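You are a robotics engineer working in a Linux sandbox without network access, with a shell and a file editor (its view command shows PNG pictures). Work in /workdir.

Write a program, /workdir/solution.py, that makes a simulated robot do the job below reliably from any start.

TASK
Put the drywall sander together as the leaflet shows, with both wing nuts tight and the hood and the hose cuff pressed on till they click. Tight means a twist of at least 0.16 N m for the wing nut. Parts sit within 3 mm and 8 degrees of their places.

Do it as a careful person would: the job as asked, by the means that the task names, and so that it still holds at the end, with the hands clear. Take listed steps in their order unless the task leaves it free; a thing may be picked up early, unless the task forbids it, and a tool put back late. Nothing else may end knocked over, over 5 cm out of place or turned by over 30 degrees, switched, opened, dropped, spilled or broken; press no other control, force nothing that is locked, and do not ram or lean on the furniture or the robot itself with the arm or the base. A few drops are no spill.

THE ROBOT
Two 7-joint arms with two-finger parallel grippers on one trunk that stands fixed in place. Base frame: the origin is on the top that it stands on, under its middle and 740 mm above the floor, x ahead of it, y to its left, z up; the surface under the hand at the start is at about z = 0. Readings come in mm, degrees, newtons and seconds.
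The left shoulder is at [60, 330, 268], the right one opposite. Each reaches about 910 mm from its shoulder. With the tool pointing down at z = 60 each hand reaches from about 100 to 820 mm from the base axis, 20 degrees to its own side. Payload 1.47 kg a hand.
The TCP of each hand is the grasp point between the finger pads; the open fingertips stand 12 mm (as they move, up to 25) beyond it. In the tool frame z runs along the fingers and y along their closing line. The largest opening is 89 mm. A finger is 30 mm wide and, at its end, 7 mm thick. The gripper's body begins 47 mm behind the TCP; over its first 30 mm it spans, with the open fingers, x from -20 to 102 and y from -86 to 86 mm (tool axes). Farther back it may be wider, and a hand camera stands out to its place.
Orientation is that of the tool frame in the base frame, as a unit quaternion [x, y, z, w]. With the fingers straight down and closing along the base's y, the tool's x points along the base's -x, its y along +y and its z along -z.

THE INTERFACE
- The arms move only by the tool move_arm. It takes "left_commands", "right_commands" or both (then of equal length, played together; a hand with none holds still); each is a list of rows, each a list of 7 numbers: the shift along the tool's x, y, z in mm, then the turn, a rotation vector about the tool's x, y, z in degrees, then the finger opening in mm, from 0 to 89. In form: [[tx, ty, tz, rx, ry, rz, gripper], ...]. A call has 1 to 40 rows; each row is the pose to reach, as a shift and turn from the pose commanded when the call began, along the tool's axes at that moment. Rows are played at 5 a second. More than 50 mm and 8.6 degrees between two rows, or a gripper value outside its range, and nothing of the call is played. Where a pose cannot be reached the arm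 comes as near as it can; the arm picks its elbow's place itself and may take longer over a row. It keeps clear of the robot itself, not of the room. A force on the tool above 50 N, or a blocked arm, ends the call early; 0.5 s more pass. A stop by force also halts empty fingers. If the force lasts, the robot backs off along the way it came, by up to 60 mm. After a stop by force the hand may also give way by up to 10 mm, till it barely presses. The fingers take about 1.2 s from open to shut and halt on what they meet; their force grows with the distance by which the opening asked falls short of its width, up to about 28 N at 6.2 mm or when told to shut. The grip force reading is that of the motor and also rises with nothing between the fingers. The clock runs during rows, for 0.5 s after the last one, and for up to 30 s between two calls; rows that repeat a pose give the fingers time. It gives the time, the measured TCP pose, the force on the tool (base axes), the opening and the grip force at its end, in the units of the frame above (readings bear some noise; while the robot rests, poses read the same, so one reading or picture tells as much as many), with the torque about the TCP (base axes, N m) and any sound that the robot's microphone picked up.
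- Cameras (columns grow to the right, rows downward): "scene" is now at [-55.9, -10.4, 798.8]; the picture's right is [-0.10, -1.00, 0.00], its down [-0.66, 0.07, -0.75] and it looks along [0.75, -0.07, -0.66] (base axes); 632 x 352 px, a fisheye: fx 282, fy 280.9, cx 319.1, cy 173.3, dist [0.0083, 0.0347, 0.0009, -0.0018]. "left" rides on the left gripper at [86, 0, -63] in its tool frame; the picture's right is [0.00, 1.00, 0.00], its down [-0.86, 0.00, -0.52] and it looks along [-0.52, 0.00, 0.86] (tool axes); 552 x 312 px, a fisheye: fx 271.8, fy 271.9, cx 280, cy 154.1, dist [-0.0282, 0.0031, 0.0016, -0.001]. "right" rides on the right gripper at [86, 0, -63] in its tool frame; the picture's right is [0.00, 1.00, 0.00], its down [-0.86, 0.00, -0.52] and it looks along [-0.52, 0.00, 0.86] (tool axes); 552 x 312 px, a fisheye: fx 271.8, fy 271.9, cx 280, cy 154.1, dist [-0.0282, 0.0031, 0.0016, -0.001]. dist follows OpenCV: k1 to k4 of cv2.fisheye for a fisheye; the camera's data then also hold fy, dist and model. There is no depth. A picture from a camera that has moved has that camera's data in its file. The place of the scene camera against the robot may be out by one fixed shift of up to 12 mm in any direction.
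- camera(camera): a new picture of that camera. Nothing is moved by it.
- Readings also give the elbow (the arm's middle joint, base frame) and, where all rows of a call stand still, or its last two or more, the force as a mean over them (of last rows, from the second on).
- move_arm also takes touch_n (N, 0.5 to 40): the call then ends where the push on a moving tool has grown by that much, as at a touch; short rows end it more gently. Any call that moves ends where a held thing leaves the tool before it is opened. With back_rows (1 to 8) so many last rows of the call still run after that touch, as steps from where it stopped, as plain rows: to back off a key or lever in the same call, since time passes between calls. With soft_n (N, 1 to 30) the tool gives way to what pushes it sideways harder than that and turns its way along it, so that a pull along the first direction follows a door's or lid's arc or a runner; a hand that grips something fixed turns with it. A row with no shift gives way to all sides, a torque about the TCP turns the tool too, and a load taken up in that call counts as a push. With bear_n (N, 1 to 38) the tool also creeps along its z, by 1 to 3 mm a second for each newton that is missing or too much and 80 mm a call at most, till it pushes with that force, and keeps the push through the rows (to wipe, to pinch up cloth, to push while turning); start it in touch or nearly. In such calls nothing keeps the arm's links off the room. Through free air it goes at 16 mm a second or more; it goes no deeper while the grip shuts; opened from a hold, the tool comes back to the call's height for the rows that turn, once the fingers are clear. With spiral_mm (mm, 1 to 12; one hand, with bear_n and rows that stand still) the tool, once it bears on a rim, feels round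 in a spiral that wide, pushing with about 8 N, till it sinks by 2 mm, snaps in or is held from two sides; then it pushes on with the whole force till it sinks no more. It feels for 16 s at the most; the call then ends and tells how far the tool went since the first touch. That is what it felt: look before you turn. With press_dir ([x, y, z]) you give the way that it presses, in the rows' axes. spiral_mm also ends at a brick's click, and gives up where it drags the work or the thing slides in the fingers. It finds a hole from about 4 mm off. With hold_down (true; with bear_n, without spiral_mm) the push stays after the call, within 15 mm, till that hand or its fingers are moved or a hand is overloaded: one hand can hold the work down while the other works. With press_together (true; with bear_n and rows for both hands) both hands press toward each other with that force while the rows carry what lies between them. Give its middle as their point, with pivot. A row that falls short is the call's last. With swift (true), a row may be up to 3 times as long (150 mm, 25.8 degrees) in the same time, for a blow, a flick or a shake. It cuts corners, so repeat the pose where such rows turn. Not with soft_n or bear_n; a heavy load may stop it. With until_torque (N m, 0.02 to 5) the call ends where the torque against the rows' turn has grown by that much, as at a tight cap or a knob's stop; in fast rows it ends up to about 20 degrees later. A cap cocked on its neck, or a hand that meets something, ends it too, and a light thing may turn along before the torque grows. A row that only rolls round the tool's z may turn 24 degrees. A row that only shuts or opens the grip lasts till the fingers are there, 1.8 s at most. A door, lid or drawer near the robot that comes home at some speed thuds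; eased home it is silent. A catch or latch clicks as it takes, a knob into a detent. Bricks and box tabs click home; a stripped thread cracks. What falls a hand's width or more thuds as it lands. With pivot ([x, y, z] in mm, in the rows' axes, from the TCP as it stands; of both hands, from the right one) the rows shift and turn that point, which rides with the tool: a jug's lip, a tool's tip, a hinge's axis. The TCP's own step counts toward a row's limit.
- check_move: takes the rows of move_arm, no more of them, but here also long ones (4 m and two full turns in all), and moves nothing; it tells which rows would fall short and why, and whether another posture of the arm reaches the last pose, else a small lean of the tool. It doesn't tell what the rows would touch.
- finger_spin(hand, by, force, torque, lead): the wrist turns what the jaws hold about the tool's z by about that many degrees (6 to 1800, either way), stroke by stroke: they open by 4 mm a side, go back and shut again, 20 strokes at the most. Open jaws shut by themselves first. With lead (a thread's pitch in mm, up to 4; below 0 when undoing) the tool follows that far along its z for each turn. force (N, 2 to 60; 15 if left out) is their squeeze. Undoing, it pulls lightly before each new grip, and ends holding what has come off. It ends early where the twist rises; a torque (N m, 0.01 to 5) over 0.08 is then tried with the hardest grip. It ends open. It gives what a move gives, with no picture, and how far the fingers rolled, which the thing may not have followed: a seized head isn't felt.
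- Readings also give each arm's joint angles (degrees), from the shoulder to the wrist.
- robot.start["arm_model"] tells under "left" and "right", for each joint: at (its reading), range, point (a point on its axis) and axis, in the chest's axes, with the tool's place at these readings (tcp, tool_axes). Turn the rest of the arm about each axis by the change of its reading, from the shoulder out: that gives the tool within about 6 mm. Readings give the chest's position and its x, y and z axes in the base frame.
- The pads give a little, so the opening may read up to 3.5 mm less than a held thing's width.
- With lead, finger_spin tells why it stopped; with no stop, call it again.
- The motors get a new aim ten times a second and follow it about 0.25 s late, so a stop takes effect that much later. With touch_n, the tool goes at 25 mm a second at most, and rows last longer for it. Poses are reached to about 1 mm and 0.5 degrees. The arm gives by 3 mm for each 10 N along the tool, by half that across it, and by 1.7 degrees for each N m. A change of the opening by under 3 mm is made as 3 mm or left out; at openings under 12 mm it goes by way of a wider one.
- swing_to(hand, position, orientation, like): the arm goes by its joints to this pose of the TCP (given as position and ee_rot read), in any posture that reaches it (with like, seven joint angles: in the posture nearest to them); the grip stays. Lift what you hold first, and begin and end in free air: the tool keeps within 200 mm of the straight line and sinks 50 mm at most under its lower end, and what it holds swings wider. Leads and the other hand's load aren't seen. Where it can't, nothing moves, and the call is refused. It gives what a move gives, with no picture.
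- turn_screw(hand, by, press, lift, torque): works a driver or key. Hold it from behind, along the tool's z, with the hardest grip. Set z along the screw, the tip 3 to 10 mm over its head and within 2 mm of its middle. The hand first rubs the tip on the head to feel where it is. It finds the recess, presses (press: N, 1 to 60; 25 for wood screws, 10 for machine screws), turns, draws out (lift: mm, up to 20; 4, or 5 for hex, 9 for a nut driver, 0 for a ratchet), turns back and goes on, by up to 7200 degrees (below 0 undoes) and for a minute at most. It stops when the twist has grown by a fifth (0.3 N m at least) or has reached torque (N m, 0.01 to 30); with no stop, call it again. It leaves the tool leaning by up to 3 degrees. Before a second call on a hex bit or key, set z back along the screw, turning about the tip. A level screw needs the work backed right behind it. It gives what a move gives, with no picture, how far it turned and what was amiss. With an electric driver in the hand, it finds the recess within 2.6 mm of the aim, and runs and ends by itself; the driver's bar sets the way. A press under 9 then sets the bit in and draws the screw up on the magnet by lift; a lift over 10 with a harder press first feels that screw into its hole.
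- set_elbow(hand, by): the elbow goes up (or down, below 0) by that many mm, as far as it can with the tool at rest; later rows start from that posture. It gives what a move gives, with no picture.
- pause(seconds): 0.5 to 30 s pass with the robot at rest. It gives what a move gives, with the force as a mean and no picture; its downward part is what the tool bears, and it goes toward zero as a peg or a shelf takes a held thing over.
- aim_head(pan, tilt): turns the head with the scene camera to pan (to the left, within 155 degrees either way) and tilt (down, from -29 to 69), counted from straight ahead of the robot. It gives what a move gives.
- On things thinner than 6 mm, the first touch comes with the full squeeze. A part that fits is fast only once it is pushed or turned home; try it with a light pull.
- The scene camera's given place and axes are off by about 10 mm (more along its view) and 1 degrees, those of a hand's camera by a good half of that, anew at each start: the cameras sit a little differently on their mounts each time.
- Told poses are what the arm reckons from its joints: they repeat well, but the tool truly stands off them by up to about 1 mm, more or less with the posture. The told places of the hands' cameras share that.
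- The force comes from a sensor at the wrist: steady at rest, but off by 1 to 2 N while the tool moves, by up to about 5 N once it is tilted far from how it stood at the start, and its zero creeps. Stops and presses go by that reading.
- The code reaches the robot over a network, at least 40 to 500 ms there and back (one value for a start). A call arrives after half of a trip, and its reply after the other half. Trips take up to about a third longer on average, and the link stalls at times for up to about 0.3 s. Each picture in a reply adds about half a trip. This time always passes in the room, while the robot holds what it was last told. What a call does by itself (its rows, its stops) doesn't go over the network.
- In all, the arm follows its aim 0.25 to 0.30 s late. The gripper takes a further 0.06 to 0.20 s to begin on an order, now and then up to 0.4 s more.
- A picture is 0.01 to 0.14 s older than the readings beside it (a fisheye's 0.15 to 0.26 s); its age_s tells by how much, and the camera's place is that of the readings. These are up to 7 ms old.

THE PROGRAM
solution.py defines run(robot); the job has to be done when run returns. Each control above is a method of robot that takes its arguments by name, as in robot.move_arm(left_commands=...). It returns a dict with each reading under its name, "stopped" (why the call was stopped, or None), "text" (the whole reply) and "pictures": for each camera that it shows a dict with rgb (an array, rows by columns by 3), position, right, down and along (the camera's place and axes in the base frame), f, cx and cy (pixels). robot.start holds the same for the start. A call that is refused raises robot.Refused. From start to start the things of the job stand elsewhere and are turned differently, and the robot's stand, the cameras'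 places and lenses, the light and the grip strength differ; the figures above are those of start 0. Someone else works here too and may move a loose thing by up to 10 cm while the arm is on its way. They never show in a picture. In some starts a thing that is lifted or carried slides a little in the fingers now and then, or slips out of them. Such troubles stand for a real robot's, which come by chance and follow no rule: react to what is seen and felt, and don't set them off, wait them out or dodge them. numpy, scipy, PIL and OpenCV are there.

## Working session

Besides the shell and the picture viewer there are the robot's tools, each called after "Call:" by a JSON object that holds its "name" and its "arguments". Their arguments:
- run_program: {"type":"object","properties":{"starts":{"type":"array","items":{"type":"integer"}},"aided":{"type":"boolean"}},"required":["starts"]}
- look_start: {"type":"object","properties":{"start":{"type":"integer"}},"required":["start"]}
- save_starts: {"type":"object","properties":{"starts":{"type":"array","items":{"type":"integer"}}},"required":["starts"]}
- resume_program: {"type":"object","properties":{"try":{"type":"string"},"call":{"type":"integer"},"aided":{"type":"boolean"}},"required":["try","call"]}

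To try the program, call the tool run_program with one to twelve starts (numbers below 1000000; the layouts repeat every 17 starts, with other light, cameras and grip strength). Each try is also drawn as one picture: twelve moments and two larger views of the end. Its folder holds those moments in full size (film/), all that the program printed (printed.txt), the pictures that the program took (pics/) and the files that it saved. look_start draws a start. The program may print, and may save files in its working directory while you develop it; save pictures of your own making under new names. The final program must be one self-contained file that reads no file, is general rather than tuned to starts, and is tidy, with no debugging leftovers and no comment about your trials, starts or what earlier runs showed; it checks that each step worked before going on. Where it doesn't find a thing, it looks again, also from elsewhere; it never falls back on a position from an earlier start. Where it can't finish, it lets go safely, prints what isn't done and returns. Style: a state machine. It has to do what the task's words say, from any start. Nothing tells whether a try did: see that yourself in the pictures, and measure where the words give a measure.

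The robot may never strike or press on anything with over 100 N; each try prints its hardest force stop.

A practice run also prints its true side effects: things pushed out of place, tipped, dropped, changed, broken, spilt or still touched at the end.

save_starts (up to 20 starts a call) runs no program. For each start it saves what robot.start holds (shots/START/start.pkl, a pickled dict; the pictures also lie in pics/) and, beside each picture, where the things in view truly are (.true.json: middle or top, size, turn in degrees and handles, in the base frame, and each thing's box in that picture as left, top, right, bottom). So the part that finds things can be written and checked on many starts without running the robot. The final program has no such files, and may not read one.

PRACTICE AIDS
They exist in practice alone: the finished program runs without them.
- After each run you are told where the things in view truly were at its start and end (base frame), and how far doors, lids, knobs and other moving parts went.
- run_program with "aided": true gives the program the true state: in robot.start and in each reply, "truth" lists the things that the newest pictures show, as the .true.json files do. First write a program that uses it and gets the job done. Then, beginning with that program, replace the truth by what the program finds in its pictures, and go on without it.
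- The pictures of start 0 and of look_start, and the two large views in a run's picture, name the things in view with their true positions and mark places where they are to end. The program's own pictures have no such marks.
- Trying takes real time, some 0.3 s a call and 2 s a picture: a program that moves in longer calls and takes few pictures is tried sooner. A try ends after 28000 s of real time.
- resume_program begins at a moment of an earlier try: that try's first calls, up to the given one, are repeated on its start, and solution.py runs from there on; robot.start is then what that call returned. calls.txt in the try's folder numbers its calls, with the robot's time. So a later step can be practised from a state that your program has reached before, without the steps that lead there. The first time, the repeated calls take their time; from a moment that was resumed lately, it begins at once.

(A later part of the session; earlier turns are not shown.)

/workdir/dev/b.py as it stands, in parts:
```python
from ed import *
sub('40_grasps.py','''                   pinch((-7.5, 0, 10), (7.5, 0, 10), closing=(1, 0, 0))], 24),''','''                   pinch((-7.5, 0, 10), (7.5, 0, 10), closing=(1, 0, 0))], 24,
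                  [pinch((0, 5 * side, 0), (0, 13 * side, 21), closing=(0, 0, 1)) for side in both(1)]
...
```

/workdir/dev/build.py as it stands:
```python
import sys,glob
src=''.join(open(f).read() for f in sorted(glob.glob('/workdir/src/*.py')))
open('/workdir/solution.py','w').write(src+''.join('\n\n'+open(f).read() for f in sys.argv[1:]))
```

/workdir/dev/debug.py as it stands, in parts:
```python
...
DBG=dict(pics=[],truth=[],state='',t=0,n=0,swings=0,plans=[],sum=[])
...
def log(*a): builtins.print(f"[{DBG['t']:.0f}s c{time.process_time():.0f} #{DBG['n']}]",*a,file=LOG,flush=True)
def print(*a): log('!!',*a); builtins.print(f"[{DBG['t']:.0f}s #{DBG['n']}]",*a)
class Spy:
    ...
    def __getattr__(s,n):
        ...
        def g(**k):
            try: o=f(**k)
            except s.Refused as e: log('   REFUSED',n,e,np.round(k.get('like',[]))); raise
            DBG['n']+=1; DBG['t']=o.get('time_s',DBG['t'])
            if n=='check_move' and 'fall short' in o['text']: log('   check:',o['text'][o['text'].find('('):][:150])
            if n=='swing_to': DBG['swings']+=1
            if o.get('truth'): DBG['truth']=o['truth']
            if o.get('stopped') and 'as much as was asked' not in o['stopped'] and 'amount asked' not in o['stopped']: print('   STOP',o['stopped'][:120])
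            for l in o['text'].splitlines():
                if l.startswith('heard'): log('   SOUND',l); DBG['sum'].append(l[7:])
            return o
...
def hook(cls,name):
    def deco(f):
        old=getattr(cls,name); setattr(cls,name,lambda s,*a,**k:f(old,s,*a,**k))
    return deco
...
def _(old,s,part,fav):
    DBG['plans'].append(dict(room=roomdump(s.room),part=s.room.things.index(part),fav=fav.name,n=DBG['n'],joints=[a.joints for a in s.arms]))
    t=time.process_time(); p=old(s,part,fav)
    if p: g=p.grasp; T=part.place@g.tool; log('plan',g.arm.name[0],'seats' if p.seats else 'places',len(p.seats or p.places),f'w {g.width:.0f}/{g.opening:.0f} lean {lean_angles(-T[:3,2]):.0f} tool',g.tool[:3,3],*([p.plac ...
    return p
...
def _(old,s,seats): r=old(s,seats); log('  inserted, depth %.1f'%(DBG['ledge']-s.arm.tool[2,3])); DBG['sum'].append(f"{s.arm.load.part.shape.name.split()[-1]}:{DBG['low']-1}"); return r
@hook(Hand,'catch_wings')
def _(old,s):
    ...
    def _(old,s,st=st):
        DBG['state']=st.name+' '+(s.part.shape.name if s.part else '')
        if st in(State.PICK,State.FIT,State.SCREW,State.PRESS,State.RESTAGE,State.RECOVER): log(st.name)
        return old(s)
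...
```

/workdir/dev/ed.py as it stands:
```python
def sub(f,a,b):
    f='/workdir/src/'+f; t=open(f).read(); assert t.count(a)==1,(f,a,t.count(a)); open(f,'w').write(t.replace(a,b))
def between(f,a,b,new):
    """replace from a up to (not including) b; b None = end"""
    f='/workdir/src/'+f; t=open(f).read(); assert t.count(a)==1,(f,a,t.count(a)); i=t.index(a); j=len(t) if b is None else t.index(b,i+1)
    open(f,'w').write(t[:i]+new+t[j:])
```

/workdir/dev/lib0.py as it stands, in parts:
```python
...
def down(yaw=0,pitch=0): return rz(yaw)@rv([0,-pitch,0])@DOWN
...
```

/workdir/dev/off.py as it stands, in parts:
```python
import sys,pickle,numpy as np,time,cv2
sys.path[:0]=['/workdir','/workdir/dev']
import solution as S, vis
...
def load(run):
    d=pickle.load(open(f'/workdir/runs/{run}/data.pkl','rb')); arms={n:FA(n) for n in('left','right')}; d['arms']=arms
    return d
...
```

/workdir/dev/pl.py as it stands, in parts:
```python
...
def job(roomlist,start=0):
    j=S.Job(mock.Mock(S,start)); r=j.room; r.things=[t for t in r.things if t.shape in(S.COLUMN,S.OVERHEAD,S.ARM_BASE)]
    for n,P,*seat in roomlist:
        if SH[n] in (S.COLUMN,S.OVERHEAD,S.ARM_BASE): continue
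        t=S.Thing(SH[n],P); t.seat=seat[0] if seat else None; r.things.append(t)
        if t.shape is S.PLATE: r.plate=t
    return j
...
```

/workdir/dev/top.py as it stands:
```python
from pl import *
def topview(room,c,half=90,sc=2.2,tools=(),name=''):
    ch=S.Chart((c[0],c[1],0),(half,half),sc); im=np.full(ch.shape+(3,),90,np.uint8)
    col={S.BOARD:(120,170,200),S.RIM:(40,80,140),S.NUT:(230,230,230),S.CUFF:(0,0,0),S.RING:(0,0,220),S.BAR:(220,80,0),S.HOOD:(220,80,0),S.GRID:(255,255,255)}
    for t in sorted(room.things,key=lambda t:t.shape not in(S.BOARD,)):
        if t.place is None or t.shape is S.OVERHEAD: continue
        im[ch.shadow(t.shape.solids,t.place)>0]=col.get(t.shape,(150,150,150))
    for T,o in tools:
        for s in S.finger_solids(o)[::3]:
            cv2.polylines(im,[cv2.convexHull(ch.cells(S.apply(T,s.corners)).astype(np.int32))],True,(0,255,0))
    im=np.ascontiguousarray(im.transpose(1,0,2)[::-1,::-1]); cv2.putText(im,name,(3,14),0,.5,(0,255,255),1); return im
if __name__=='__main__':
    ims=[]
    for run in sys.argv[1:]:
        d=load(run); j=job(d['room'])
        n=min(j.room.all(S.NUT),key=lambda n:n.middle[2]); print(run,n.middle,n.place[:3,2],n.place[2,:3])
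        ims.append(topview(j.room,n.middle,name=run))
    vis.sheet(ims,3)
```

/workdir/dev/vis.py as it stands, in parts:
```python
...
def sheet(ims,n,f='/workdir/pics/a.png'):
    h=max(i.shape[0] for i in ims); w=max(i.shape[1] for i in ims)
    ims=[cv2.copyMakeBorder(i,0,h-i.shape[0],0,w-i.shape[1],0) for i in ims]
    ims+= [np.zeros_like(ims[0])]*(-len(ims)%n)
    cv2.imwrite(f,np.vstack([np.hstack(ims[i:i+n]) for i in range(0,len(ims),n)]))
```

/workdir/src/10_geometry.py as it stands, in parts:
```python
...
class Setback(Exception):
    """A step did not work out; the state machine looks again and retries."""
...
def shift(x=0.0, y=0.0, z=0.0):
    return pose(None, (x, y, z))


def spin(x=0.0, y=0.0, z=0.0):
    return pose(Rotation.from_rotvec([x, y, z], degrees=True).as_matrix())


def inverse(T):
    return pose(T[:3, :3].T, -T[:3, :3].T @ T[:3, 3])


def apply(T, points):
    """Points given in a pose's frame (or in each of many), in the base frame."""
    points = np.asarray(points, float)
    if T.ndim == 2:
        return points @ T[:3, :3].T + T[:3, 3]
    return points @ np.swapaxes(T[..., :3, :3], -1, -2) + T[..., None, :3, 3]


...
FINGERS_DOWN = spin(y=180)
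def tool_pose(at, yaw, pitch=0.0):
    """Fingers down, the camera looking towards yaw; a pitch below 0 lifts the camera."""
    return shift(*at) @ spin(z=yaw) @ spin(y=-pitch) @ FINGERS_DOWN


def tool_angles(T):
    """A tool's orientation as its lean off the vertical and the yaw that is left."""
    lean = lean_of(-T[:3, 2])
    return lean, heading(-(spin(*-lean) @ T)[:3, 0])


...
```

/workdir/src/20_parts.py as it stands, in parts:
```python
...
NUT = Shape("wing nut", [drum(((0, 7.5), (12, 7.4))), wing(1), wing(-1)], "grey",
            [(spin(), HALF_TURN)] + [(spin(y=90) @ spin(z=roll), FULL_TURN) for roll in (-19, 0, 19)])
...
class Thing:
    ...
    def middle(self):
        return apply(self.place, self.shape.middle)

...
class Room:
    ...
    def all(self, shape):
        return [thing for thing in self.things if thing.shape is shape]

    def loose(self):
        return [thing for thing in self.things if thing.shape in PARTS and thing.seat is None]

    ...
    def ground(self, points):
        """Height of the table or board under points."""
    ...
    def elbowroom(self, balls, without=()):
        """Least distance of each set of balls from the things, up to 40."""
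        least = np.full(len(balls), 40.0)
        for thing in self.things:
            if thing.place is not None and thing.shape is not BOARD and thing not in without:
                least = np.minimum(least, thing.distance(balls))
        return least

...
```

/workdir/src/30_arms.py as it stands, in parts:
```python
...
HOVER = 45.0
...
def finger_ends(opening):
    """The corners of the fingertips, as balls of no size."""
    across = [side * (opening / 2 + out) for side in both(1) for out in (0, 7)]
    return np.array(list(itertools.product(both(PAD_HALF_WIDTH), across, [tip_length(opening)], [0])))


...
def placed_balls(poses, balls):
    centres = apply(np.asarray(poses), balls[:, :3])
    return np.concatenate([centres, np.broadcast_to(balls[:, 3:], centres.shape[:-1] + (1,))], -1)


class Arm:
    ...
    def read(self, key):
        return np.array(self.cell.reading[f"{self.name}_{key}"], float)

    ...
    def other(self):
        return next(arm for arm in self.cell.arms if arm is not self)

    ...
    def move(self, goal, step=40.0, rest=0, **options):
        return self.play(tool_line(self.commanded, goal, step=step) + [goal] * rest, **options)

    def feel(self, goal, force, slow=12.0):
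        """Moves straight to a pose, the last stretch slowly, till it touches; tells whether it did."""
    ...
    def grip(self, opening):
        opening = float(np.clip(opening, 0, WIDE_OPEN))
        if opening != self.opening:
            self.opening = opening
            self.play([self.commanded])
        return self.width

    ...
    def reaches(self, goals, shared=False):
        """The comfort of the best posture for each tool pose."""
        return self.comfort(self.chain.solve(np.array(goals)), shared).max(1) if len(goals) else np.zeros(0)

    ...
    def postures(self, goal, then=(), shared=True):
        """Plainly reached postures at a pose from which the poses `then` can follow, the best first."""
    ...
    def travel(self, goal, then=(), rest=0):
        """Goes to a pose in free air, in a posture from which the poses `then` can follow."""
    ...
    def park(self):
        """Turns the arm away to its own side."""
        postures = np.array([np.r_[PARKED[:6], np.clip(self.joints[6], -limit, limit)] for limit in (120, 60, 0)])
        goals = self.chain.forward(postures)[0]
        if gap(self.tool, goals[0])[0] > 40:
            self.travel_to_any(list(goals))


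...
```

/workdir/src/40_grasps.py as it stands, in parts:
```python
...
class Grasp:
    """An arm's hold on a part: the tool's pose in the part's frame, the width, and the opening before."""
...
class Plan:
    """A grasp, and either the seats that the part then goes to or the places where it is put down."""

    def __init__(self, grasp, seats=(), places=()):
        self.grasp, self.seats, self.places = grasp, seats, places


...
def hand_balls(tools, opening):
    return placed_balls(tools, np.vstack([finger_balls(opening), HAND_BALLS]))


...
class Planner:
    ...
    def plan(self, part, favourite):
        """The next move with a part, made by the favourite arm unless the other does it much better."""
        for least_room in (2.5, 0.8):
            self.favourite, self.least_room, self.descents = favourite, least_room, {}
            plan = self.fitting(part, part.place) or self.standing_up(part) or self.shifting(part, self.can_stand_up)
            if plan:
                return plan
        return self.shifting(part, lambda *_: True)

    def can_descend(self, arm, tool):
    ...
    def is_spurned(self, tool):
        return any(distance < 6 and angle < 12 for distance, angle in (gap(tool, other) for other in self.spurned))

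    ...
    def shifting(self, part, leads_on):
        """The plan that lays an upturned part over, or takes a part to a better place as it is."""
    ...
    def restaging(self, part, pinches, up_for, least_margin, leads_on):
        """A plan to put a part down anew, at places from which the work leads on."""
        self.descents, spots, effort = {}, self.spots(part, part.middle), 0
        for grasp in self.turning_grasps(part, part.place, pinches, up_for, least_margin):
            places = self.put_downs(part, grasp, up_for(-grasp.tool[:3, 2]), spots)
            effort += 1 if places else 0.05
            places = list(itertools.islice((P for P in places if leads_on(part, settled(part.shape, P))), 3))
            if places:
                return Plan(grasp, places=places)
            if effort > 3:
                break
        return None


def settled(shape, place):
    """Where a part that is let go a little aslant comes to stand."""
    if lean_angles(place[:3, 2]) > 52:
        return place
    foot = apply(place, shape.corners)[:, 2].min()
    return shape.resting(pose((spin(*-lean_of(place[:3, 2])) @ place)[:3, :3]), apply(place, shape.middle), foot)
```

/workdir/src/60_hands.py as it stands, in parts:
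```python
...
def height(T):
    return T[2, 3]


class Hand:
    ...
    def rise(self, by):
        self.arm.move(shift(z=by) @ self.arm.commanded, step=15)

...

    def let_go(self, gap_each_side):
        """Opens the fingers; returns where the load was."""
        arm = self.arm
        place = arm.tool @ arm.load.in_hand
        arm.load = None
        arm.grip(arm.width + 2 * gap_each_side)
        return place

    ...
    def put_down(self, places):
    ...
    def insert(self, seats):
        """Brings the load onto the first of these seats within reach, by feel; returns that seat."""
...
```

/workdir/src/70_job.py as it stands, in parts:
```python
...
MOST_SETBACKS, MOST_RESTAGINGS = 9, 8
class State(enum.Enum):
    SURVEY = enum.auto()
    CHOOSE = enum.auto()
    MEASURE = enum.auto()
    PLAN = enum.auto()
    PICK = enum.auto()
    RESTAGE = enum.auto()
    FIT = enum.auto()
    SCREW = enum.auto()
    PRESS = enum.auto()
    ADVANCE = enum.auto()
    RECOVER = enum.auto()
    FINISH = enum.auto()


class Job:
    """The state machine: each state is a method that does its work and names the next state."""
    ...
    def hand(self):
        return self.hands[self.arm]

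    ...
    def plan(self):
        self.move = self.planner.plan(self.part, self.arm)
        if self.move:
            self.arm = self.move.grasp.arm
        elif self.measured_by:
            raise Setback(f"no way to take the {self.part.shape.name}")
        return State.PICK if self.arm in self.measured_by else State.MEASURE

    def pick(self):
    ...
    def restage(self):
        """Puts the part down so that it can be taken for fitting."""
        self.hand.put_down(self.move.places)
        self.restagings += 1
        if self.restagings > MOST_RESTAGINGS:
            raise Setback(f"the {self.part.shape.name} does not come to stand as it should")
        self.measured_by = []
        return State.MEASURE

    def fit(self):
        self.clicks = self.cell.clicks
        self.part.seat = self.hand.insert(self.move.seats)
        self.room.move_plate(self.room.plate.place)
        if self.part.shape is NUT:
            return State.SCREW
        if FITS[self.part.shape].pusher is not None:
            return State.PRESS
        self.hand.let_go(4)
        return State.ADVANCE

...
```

View /workdir/pics/a.png

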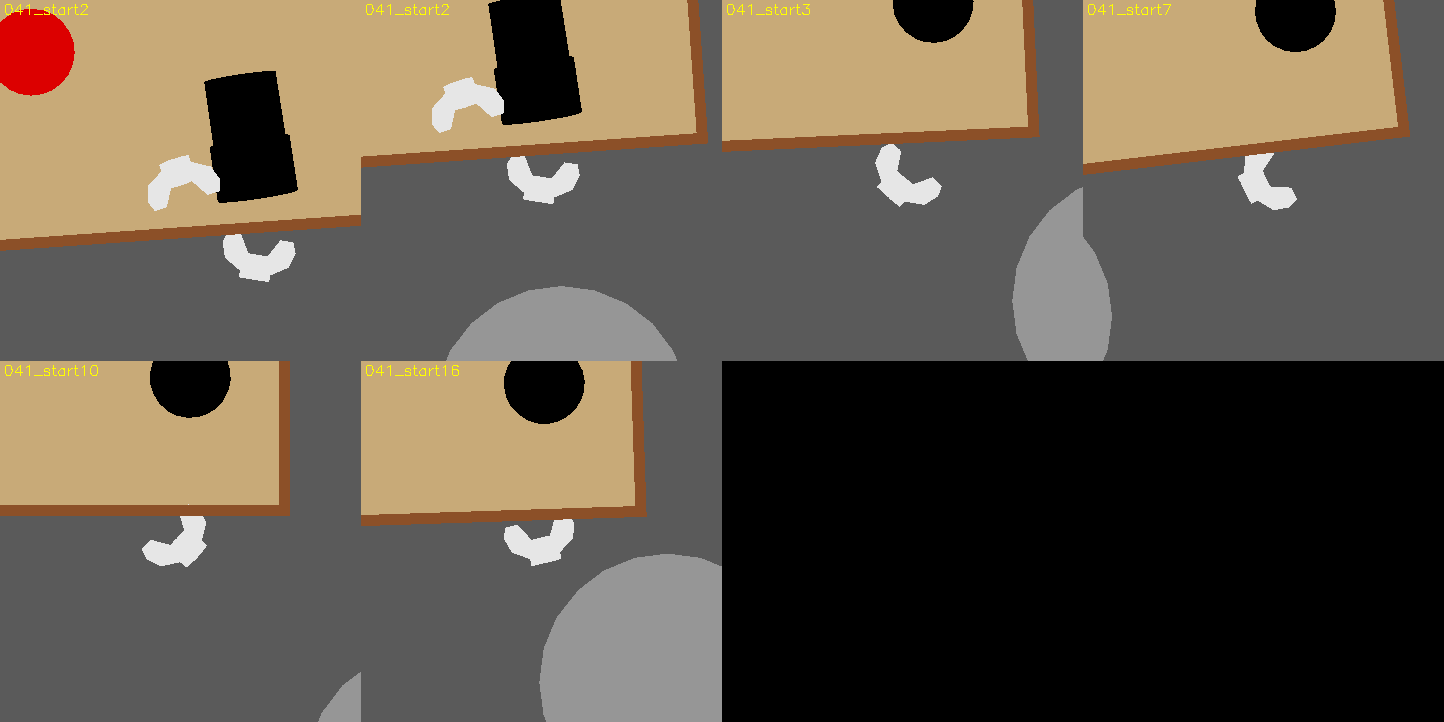

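```bash
cd /workdir && export OMP_NUM_THREADS=1 && cat > /tmp/e1.py <<'E'
import sys; sys.path.insert(0,'/workdir/dev')
from ed import *
sub('40_grasps.py','''    """A grasp, and either the seats that the part then goes to or the places where it is put down."""

    def __init__(self, grasp, seats=(), places=()):
        self.grasp, self.seats, self.places = grasp, seats, places
''','''    """A grasp, and the seats that the part then goes to, the places where it is put down, or the way it is slid."""

    def __init__(self, grasp, seats=(), places=(), slide=None):
        self.grasp, self.seats, self.places, self.slide = grasp, seats, places, slide
''')
sub('40_grasps.py','''        return self.shifting(part, lambda *_: True)
''','''        return self.shifting(part, lambda *_: True) or self.sliding(part)
''')
sub('40_grasps.py','''            if effort > 3:
                break
        return None
''','''            if effort > 3:
                break
        return None

    def slides(self, part):
        """Free level ways on which a part comes into the open and into easy reach, the best first."""
        ways = np.array([length * spin(z=angle)[:3, 0] for length in (30, 55, 85, 120) for angle in range(0, 360, 10)])
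        places = np.array([[shift(*way * share) @ part.place for share in np.linspace(0, 1, 13)] for way in ways])
        room = self.room.elbowroom(placed_balls(places.reshape(-1, 4, 4), part.shape.balls), [part]).reshape(len(ways), -1)
        ways, room = (values[room.min(1) > min(room[0, 0], 4) - 1] for values in (ways, room[:, -1]))
        above = [tool_pose(part.middle + way, yaw) for way in ways for yaw in (0, 90, 180, 270)]
        comfort = np.max([arm.reaches(above) for arm in self.arms], 0).reshape(-1, 4).mean(1)
        return ways[np.argsort(0.12 * np.linalg.norm(ways, axis=1) - np.minimum(room, 28) - 20 * comfort)]

    def fingertips_on(self, part):
        """Tool poses whose shut fingers bear on the top of a part with a level edge, the most upright first."""
        crown = apply(part.place, part.shape.solids[0].middle)
        attitudes = [spin(z=bearing) @ spin(y=lean) @ spin(z=yaw) @ FINGERS_DOWN for lean in range(0, 50, 8)
                     for bearing in range(0, 360, 20) for yaw in range(0, 360 if lean else 1, 90)]
        ends = apply(np.array(attitudes), finger_ends(0)[:, :3])
        lowest = ends[..., 2:] < ends[..., 2:].min(1, keepdims=True) + 0.1
        edges = np.sum(ends * lowest, 1) / lowest.sum(1)
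        crown[2] = apply(part.place, part.shape.solids[0].corners)[:, 2].max()
        return np.array([shift(*crown - edge) @ attitude for attitude, edge in zip(attitudes, edges)])

    def sliding(self, part):
        """The plan that slides a part for which there is no grasp into the open, under the shut fingertips."""
        tools = self.fingertips_on(part)
        tools = tools[self.room.elbowroom(hand_balls(tools, 0), [part]) > 1]
        starts = [(arm, tools[arm.reaches(tools) > 0.15]) for arm in self.arms]
        for way in self.slides(part)[:20]:
            options = []
            for arm, tools in starts:
                room = np.min([self.room.elbowroom(hand_balls(shift(*way * share) @ tools, 0), [part])
                               for share in np.linspace(0, 1, 7)], 0, initial=40)
                options += [(arm, tool) for tool in tools[room > 1]]
            options.sort(key=lambda option: option[1][2, 2])
            for arm, tool in options[:40]:
                comfort = arm.postures(shift(z=HOVER) @ tool, [tool, shift(*way) @ tool], shared=False)[1]
                if comfort.max(initial=0) > 0.08 and not self.is_spurned(tool):
                    return Plan(Grasp(arm, inverse(part.place) @ tool, 0, 0), slide=way)
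        return None
''')
E
python3 /tmp/e1.py && python3 dev/build.py && cat > dev/hard2.py <<'E'
from top import *
ims=[]
for run in sys.argv[1:]:
    d=load(run); j=job(d['plans'][-1]['room'])
    for n in j.room.all(S.NUT):
        if n.seat is not None or n.place is None: continue
        t=time.process_time(); p=j.planner.sliding(n); t=time.process_time()-t
        if not p: print(run,n.middle,'none',t); continue
        T=n.place@p.grasp.tool
        print(run,n.middle,p.grasp.arm.name,'way',p.slide,'lean',S.tool_angles(T),'%.1fs'%t)
        ims.append(topview(j.room,n.middle,half=130,sc=1.4,name=run,tools=[(T,0),(S.shift(*p.slide)@T,0)]))
        n.place=S.shift(*p.slide)@n.place; q=j.planner.plan(n,p.grasp.arm); print('   then',q and (q.grasp.arm.name,q.grasp.width,len(q.places),q.slide,j.planner.least_room))
vis.sheet(ims,4)
E
cd dev && python3 hard2.py 041_start2 041_start3 041_start7 041_start10 041_start16
```

```text
041_start2 [ 216.  -281.6   13.5] left way [15. 26.  0.] lean (array([0., 0., 0.]), np.float64(140.0)) 2.4s
   then ('left', 21.0, 3, None, 2.5)
041_start2 [ 177.1 -320.     8.3] right way [-29.1 -79.9   0. ] lean (array([10.9, 30.1, -0. ]), np.float64(160.00000000000003)) 2.0s
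   then ('right', 37.6, 3, None, 2.5)
041_start3 [ 120.3 -211.     7.9] left way [-26. -15.   0.] lean (array([-15.4,  18.4,   0. ]), np.float64(130.0)) 24.3s
   then ('left', 21.0, 3, None, 2.5)
041_start7 [ 128.  -470.1   10.2] right way [-47.6  27.5   0. ] lean (array([31.5, -5.6,  0. ]), np.float64(-99.99999999999999)) 2.6s
   then ('right', 37.6, 3, None, 2.5)
041_start10 [ 177.5 -203.7    8.8] left way [-35.4  42.1   0. ] lean (array([0., 0., 0.]), np.float64(180.0)) 2.9s
   then ('left', 37.6, 3, None, 2.5)
041_start16 [ 130.4 -267.     9.5] right way [-41.  112.8   0. ] lean (array([-25.7,  30.6,   0. ]), np.float64(-50.000000000000014)) 1.6s
   then ('left', 37.6, 3, None, 2.5)
```

```bash
cd /workdir && export OMP_NUM_THREADS=1 && cat > /tmp/e2.py <<'E'
import sys; sys.path.insert(0,'/workdir/dev')
from ed import *
between('40_grasps.py','        above = [tool_pose(part.middle + way, yaw)','    def fingertips_on','''        shoulders = np.array([arm.chain.shoulder for arm in self.arms])
        out = np.linalg.norm((part.middle + ways[:, None] - shoulders)[..., :2], axis=-1).min(1)
        merit = np.minimum(room, 28) + 0.3 * np.minimum(out, 200) - 0.12 * np.linalg.norm(ways, axis=1)
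        return ways[np.argsort(-merit)]

''')
sub('60_hands.py','''    def let_go(self, gap_each_side):''','''    def slide(self, part, grasp, way):
        """Sets the shut fingertips on a part and draws it along the ground."""
        arm, tool = self.arm, part.place @ grasp.tool
        arm.other.park()
        arm.grip(0)
        arm.travel(shift(z=HOVER) @ tool, then=[tool, shift(*way) @ tool], rest=1)
        if not arm.feel(shift(z=-5) @ tool, 3, slow=12) or height(arm.tool) > height(tool) + 8:
            raise Setback(f"the fingertips did not find the top of the {part.shape.name}")
        start = arm.tool
        arm.move(shift(z=-0.8) @ start, pressing=True)
        arm.move(shift(*way) @ arm.commanded, step=4, pressing=True, touch_n=12)
        part.place = shift(*(arm.tool - start)[:2, 3]) @ part.place
        self.rise(HOVER)

    def let_go(self, gap_each_side):''')
sub('70_job.py','''    RESTAGE = enum.auto()
''','''    RESTAGE = enum.auto()
    SLIDE = enum.auto()
''')
sub('70_job.py','''        return State.PICK if self.arm in self.measured_by else State.MEASURE
''','''        if self.arm not in self.measured_by:
            return State.MEASURE
        return State.PICK if self.move.slide is None else State.SLIDE
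''')
between('70_job.py','''        self.hand.put_down(self.move.places)''','    def fit(self)','''        self.hand.put_down(self.move.places)
        return self.start_over()

    def slide(self):
        self.planner.spurned.append(self.part.place @ self.move.grasp.tool)
        self.hand.slide(self.part, self.move.grasp, self.move.slide)
        return self.start_over()

    def start_over(self):
        self.restagings += 1
        if self.restagings > MOST_RESTAGINGS:
            raise Setback(f"the {self.part.shape.name} does not come to stand as it should")
        self.measured_by = []
        return State.MEASURE

''')
E
python3 /tmp/e2.py && python3 - <<'E'
t=open('/workdir/dev/debug.py').read()
t=t.replace("""    if p: g=p.grasp;""","""    if p and p.slide is not None: log('plan',p.grasp.arm.name[0],'slide',p.slide,tool_angles(part.place@p.grasp.tool),'%.0fs'%(time.process_time()-t))
    elif p: g=p.grasp;""")
t=t.replace("State.RESTAGE,State.RECOVER","State.RESTAGE,State.SLIDE,State.RECOVER")
t=t.replace("""@hook(Hand,'catch_wings')""","""@hook(Hand,'slide')
def _(old,s,part,g,way): old(s,part,g,way); log('  slid, expect',part.middle); DBG['sum'].append('slid')
@hook(Hand,'catch_wings')""")
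t=t.replace("""            if n=='swing_to'""","""            if n=='move_arm' and DBG['state'][:5]=='SLIDE' and 'touch_n' in k:
                h=[x for x in k if x.endswith('commands')][0][:-9]; log('      ',np.array(o[h+'_position']),np.array(o[h+'_contact_force']),o['stopped'])
            if n=='swing_to'""")
open('/workdir/dev/debug.py','w').write(t)
E
cat > dev/x_nut.py <<'E'
# only stand the nuts up, the one on the table first
STEPS=(NUT,NUT)
DONE=[]
def _choose(s):
    parts=[p for p in s.room.loose() if p.shape is NUT and p.place is not None and p not in DONE]
    s.part=min(parts,key=lambda p:p.middle[2]); s.arm=min(s.cell.arms,key=lambda a:np.linalg.norm(a.chain.shoulder-s.part.middle)); s.measured_by=[]
    return State.PLAN
Job.choose=_choose
@hook(Job,'pick')
def _(old,s):
    if s.move.seats: DONE.append(s.part); print('STANDS',s.part.middle); return State.ADVANCE
    return old(s)
MAXSB=4
E
cat dev/build.py; python3 dev/build.py dev/debug.py dev/x_nut.py; cd dev; 
```

```text
import sys,glob
src=''.join(open(f).read() for f in sorted(glob.glob('/workdir/src/*.py')))
open('/workdir/solution.py','w').write(src+''.join('\n\n'+open(f).read() for f in sys.argv[1:]))
```

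Call:
{"name": "run_program", "arguments": {"starts": [2,3,7,10,16,6], "aided": true}}

```text
start 2: the program ran to its end; ended at 379 s after 217 calls; force stops 0; side effects: none; picture: runs/042_start2/film.png
truly, at the start (base frame, mm): sander plate middle [271.0, 117.0, 17.0], turned -170.0 degrees; clamp bar middle [361.0, -193.0, 11.0], turned 175.0 degrees; dust grid middle [258.0, 317.0, 17.0], turned -111.0 degrees; clamp bar middle [351.0, -267.0, 11.0], turned -86.0 degrees; suction ring middle [280.0, -207.0, 15.0], turned -134.0 degrees; wing nut middle [177.0, -320.0, 8.0], turned -118.0 degrees; sander hood middle [357.0, 361.0, 46.0], turned -86.0 degrees; wing nut middle [216.0, -283.0, 14.0], turned -162.0 degrees; hose cuff middle [248.0, -357.0, 26.0], turned 18.0 degrees; sander leaflet middle [582.0, 30.0, 133.0], turned -89.0 degrees; sander hood board middle [313.0, 358.0, 6.0], turned -86.0 degrees; sander parts board middle [306.0, -270.0, 6.0], turned -86.0 degrees; finishing trowel middle [820.0, -300.0, 174.0], turned -90.0 degrees
truly, at the end (base frame, mm): sander plate middle [271.0, 117.0, 17.0], turned -170.0 degrees; clamp bar middle [361.0, -197.0, 11.0], turned 176.0 degrees; dust grid middle [258.0, 317.0, 17.0], turned -111.0 degrees; clamp bar middle [352.0, -271.0, 11.0], turned -85.0 degrees; suction ring middle [280.0, -212.0, 15.0], turned -133.0 degrees; wing nut middle [339.0, -348.0, 17.0], turned 101.0 degrees; sander hood middle [357.0, 361.0, 46.0], turned -86.0 degrees; wing nut middle [236.0, -273.0, 17.0], turned 91.0 degrees; hose cuff middle [249.0, -338.0, 26.0], turned 119.0 degrees; orange crew t-shirt middle [142.0, 793.0, 44.0], its own corners (two of the hem, then the upper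 outer ends) [[48.0, 785.0, 3.0], [152.0, 812.0, 2.0], [61.0, 664.0, 12.0], [73.0, 852.0, 1.0]], the middle of its top edge [252.0, 761.0, 4.0], 12% lying open
[217s #140] pick: no clear way for the right arm
[244s #155] pick: no clear way for the right arm
[319s #191] STANDS [ 336.9 -342.6   16.5]
[352s #204]    STOP stopped in row 1 (left hand): the held thing left the tool; the commanded pose is now the measured one
[353s #205] pick: the fingers did not close rightly on the wing nut
[370s #213] STANDS [ 235.9 -271.8   16.5]
[372s #214] the sander is assembled
[379s #216] cpu 65 swings 18 slid

start 3: the program ran to its end; ended at 335 s after 198 calls; force stops 0; side effects: none; picture: runs/042_start3/film.png
truly, at the start (base frame, mm): sander plate middle [292.0, 183.0, 17.0], turned 69.0 degrees; clamp bar middle [297.0, -78.0, 11.0], turned -87.0 degrees; dust grid middle [200.0, 475.0, 17.0], turned -90.0 degrees; clamp bar middle [301.0, -148.0, 11.0], turned -87.0 degrees; suction ring middle [270.0, -212.0, 15.0], turned -109.0 degrees; wing nut middle [121.0, -211.0, 8.0], turned -145.0 degrees; sander hood middle [316.0, 441.0, 32.0], turned 88.0 degrees; wing nut middle [195.0, -118.0, 14.0], turned -149.0 degrees; hose cuff middle [209.0, -227.0, 36.0], turned -87.0 degrees; sander leaflet middle [515.0, 114.0, 133.0], turned -85.0 degrees; sander hood board middle [260.0, 475.0, 6.0], turned -90.0 degrees; sander parts board middle [256.0, -150.0, 6.0], turned -87.0 degrees
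truly, at the end (base frame, mm): sander plate middle [292.0, 183.0, 17.0], turned 69.0 degrees; clamp bar middle [297.0, -78.0, 11.0], turned -87.0 degrees; dust grid middle [200.0, 475.0, 17.0], turned -90.0 degrees; clamp bar middle [301.0, -148.0, 11.0], turned -87.0 degrees; suction ring middle [270.0, -212.0, 15.0], turned -109.0 degrees; wing nut middle [335.0, -221.0, 17.0], turned 69.0 degrees; sander hood middle [316.0, 441.0, 32.0], turned 88.0 degrees; wing nut middle [207.0, -72.0, 17.0], turned 31.0 degrees; hose cuff middle [209.0, -227.0, 36.0], turned -87.0 degrees; orange crew t-shirt middle [92.0, 893.0, 44.0], its own corners (two of the hem, then the upper outer ends) [[-2.0, 885.0, 3.0], [103.0, 912.0, 2.0], [12.0, 764.0, 12.0], [24.0, 952.0, 1.0]], the middle of its top edge [202.0, 861.0, 4.0], 12% lying open; sander hood board middle [260.0, 475.0, 6.0], turned -90.0 degrees
[244s #138] STANDS [ 335.1 -220.7   16.5]
[327s #195] STANDS [206.  -71.8  16.5]
[330s #196] the sander is assembled
[335s #198] cpu 61 swings 21 slid

start 7: the program ran to its end; ended at 411 s after 192 calls; force stops 0; side effects: none; picture: runs/042_start7/film.png
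truly, at the start (base frame, mm): sander plate middle [222.0, -103.0, 17.0], turned -89.0 degrees; clamp bar middle [226.0, -338.0, 11.0], turned -104.0 degrees; dust grid middle [200.0, 225.0, 17.0], turned -90.0 degrees; clamp bar middle [298.0, -399.0, 11.0], turned -83.0 degrees; suction ring middle [317.0, -472.0, 15.0], turned -83.0 degrees; wing nut middle [130.0, -469.0, 9.0], turned -174.0 degrees; sander hood middle [305.0, 225.0, 46.0], turned -90.0 degrees; wing nut middle [194.0, -422.0, 14.0], turned -140.0 degrees; hose cuff middle [212.0, -485.0, 36.0], turned -83.0 degrees; sander leaflet middle [515.0, -96.0, 133.0], turned -89.0 degrees
truly, at the end (base frame, mm): sander plate middle [222.0, -103.0, 17.0], turned -89.0 degrees; clamp bar middle [227.0, -338.0, 11.0], turned -104.0 degrees; dust grid middle [200.0, 225.0, 17.0], turned -90.0 degrees; clamp bar middle [300.0, -398.0, 11.0], turned -83.0 degrees; suction ring middle [319.0, -472.0, 15.0], turned -83.0 degrees; wing nut middle [123.0, -485.0, 7.0], turned -153.0 degrees; sander hood middle [305.0, 225.0, 46.0], turned -90.0 degrees; wing nut middle [197.0, -423.0, 13.0], turned -50.0 degrees; hose cuff middle [215.0, -484.0, 36.0], turned -83.0 degrees; orange crew t-shirt middle [92.0, 643.0, 44.0], its own corners (two of the hem, then the upper outer ends) [[-2.0, 635.0, 3.0], [102.0, 662.0, 2.0], [11.0, 514.0, 12.0], [23.0, 702.0, 1.0]], the middle of its top edge [202.0, 611.0, 4.0], 12% lying open; sander parts board middle [256.0, -404.0, 6.0], turned -83.0 degrees
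[270s #167] pick: the fingers did not close rightly on the wing nut
[309s #178] plan: no way to take the wing nut
[345s #184] plan: no way to take the wing nut
[380s #190] plan: no way to take the wing nut
[380s #190] not done: wing nut, wing nut
[411s #192] cpu 196 swings 16 slid slid

start 10: the program ran to its end; ended at 318 s after 206 calls; force stops 0; side effects: none; picture: runs/042_start10/film.png
truly, at the start (base frame, mm): sander plate middle [277.0, 172.0, 17.0], turned -142.0 degrees; clamp bar middle [341.0, -40.0, 11.0], turned 81.0 degrees; dust grid middle [261.0, 511.0, 17.0], turned -87.0 degrees; clamp bar middle [296.0, -133.0, 11.0], turned -123.0 degrees; suction ring middle [328.0, -215.0, 15.0], turned 25.0 degrees; wing nut middle [178.0, -206.0, 9.0], turned 156.0 degrees; sander hood middle [366.0, 516.0, 46.0], turned -87.0 degrees; wing nut middle [166.0, -133.0, 8.0], turned 133.0 degrees; hose cuff middle [260.0, -210.0, 36.0], turned -90.0 degrees; sander hood board middle [321.0, 514.0, 6.0], turned -87.0 degrees; sander leaflet middle [584.0, 133.0, 133.0], turned -90.0 degrees; sander parts board middle [310.0, -135.0, 6.0], turned -90.0 degrees
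truly, at the end (base frame, mm): sander plate middle [277.0, 172.0, 17.0], turned -142.0 degrees; clamp bar middle [341.0, -40.0, 11.0], turned 81.0 degrees; clamp bar middle [296.0, -133.0, 11.0], turned -123.0 degrees; suction ring middle [328.0, -215.0, 15.0], turned 25.0 degrees; wing nut middle [178.0, -206.0, 9.0], turned 156.0 degrees; sander hood middle [366.0, 516.0, 46.0], turned -87.0 degrees; wing nut middle [242.0, -60.0, 17.0], turned -13.0 degrees; hose cuff middle [260.0, -210.0, 36.0], turned -90.0 degrees; orange crew t-shirt middle [142.0, 893.0, 44.0], its own corners (two of the hem, then the upper outer ends) [[48.0, 885.0, 3.0], [153.0, 912.0, 2.0], [62.0, 764.0, 12.0], [74.0, 952.0, 1.0]], the middle of its top edge [252.0, 861.0, 4.0], 12% lying open; sander hood board middle [321.0, 514.0, 6.0], turned -87.0 degrees
[184s #104] STANDS [241.1 -58.7  16.5]
[205s #112] slide: the left arm has no posture for that pose
[231s #145] slide: no clear way for the left arm
[264s #165] slide: no clear way for the left arm
[302s #201] slide: no clear way for the left arm
[302s #201] not done: wing nut
[318s #206] cpu 77 swings 13

start 16: the program ran to its end; ended at 697 s after 400 calls; force stops 0; side effects: none; picture: runs/042_start16/film.png
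truly, at the start (base frame, mm): sander plate middle [221.0, 121.0, 17.0], turned 68.0 degrees; clamp bar middle [300.0, -120.0, 11.0], turned -88.0 degrees; dust grid middle [208.0, 438.0, 17.0], turned -85.0 degrees; clamp bar middle [302.0, -190.0, 11.0], turned -88.0 degrees; suction ring middle [335.0, -261.0, 15.0], turned 129.0 degrees; wing nut middle [132.0, -266.0, 9.0], turned 131.0 degrees; sander hood middle [312.0, 447.0, 46.0], turned -85.0 degrees; wing nut middle [158.0, -143.0, 13.0], turned 6.0 degrees; hose cuff middle [210.0, -268.0, 36.0], turned -88.0 degrees; sander leaflet middle [505.0, 78.0, 133.0], turned -87.0 degrees; sander hood board middle [267.0, 443.0, 6.0], turned -85.0 degrees; sander parts board middle [257.0, -191.0, 6.0], turned -88.0 degrees; finishing trowel middle [770.0, -250.0, 174.0], turned -90.0 degrees
truly, at the end (base frame, mm): sander plate middle [221.0, 121.0, 17.0], turned 68.0 degrees; clamp bar middle [300.0, -120.0, 11.0], turned -88.0 degrees; clamp bar middle [305.0, -189.0, 11.0], turned -90.0 degrees; suction ring middle [335.0, -261.0, 15.0], turned 129.0 degrees; wing nut middle [113.0, -249.0, 7.0], turned -78.0 degrees; sander hood middle [312.0, 447.0, 46.0], turned -85.0 degrees; wing nut middle [158.0, -143.0, 13.0], turned 6.0 degrees; hose cuff middle [209.0, -217.0, 26.0], turned -168.0 degrees; orange crew t-shirt middle [92.0, 843.0, 44.0], its own corners (two of the hem, then the upper outer ends) [[-2.0, 835.0, 3.0], [103.0, 862.0, 2.0], [12.0, 714.0, 12.0], [23.0, 902.0, 1.0]], the middle of its top edge [202.0, 811.0, 4.0], 12% lying open; sander hood board middle [267.0, 443.0, 6.0], turned -85.0 degrees
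[124s #97] slide: no clear way for the right arm
[458s #284] measure: the right arm reaches none of the poses asked
[662s #380] slide: the wing nut does not come to stand as it should
[688s #396] pick: no clear way for the right arm
[688s #396] not done: wing nut, wing nut
[697s #399] cpu 157 swings 23 slid slid slid slid slid slid slid slid slid

start 6: the program ran to its end; ended at 457 s after 304 calls; force stops 0; side effects: none; picture: runs/042_start6/film.png
truly, at the start (base frame, mm): sander plate middle [255.0, -156.0, 17.0], turned 126.0 degrees; clamp bar middle [344.0, -405.0, 11.0], turned -92.0 degrees; dust grid middle [254.0, 179.0, 17.0], turned -96.0 degrees; clamp bar middle [359.0, -478.0, 11.0], turned -97.0 degrees; suction ring middle [360.0, -554.0, 15.0], turned -97.0 degrees; wing nut middle [186.0, -438.0, 7.0], turned 87.0 degrees; sander hood middle [358.0, 167.0, 46.0], turned -96.0 degrees; wing nut middle [239.0, -432.0, 14.0], turned 168.0 degrees; hose cuff middle [276.0, -546.0, 26.0], turned -68.0 degrees; sander leaflet middle [566.0, 7.0, 133.0], turned -91.0 degrees; sander hood board middle [313.0, 172.0, 6.0], turned -96.0 degrees
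truly, at the end (base frame, mm): sander plate middle [255.0, -156.0, 17.0], turned 126.0 degrees; clamp bar middle [344.0, -405.0, 11.0], turned -92.0 degrees; dust grid middle [254.0, 179.0, 17.0], turned -96.0 degrees; clamp bar middle [359.0, -478.0, 11.0], turned -97.0 degrees; suction ring middle [360.0, -554.0, 15.0], turned -97.0 degrees; wing nut middle [228.0, -513.0, 17.0], turned 170.0 degrees; sander hood middle [358.0, 167.0, 46.0], turned -96.0 degrees; wing nut middle [266.0, -461.0, 17.0], turned 84.0 degrees; hose cuff middle [316.0, -533.0, 26.0], turned 16.0 degrees; orange crew t-shirt middle [142.0, 593.0, 44.0], its own corners (two of the hem, then the upper outer ends) [[48.0, 585.0, 3.0], [152.0, 612.0, 2.0], [61.0, 464.0, 12.0], [73.0, 652.0, 1.0]], the middle of its top edge [252.0, 561.0, 4.0], 12% lying open; sander parts board middle [314.0, -473.0, 6.0], turned -97.0 degrees
[244s #165] STANDS [ 226.4 -512.3   16.5]
[452s #301] STANDS [ 265.3 -459.9   16.5]
[454s #302] the sander is assembled
[457s #304] cpu 43 swings 20
```

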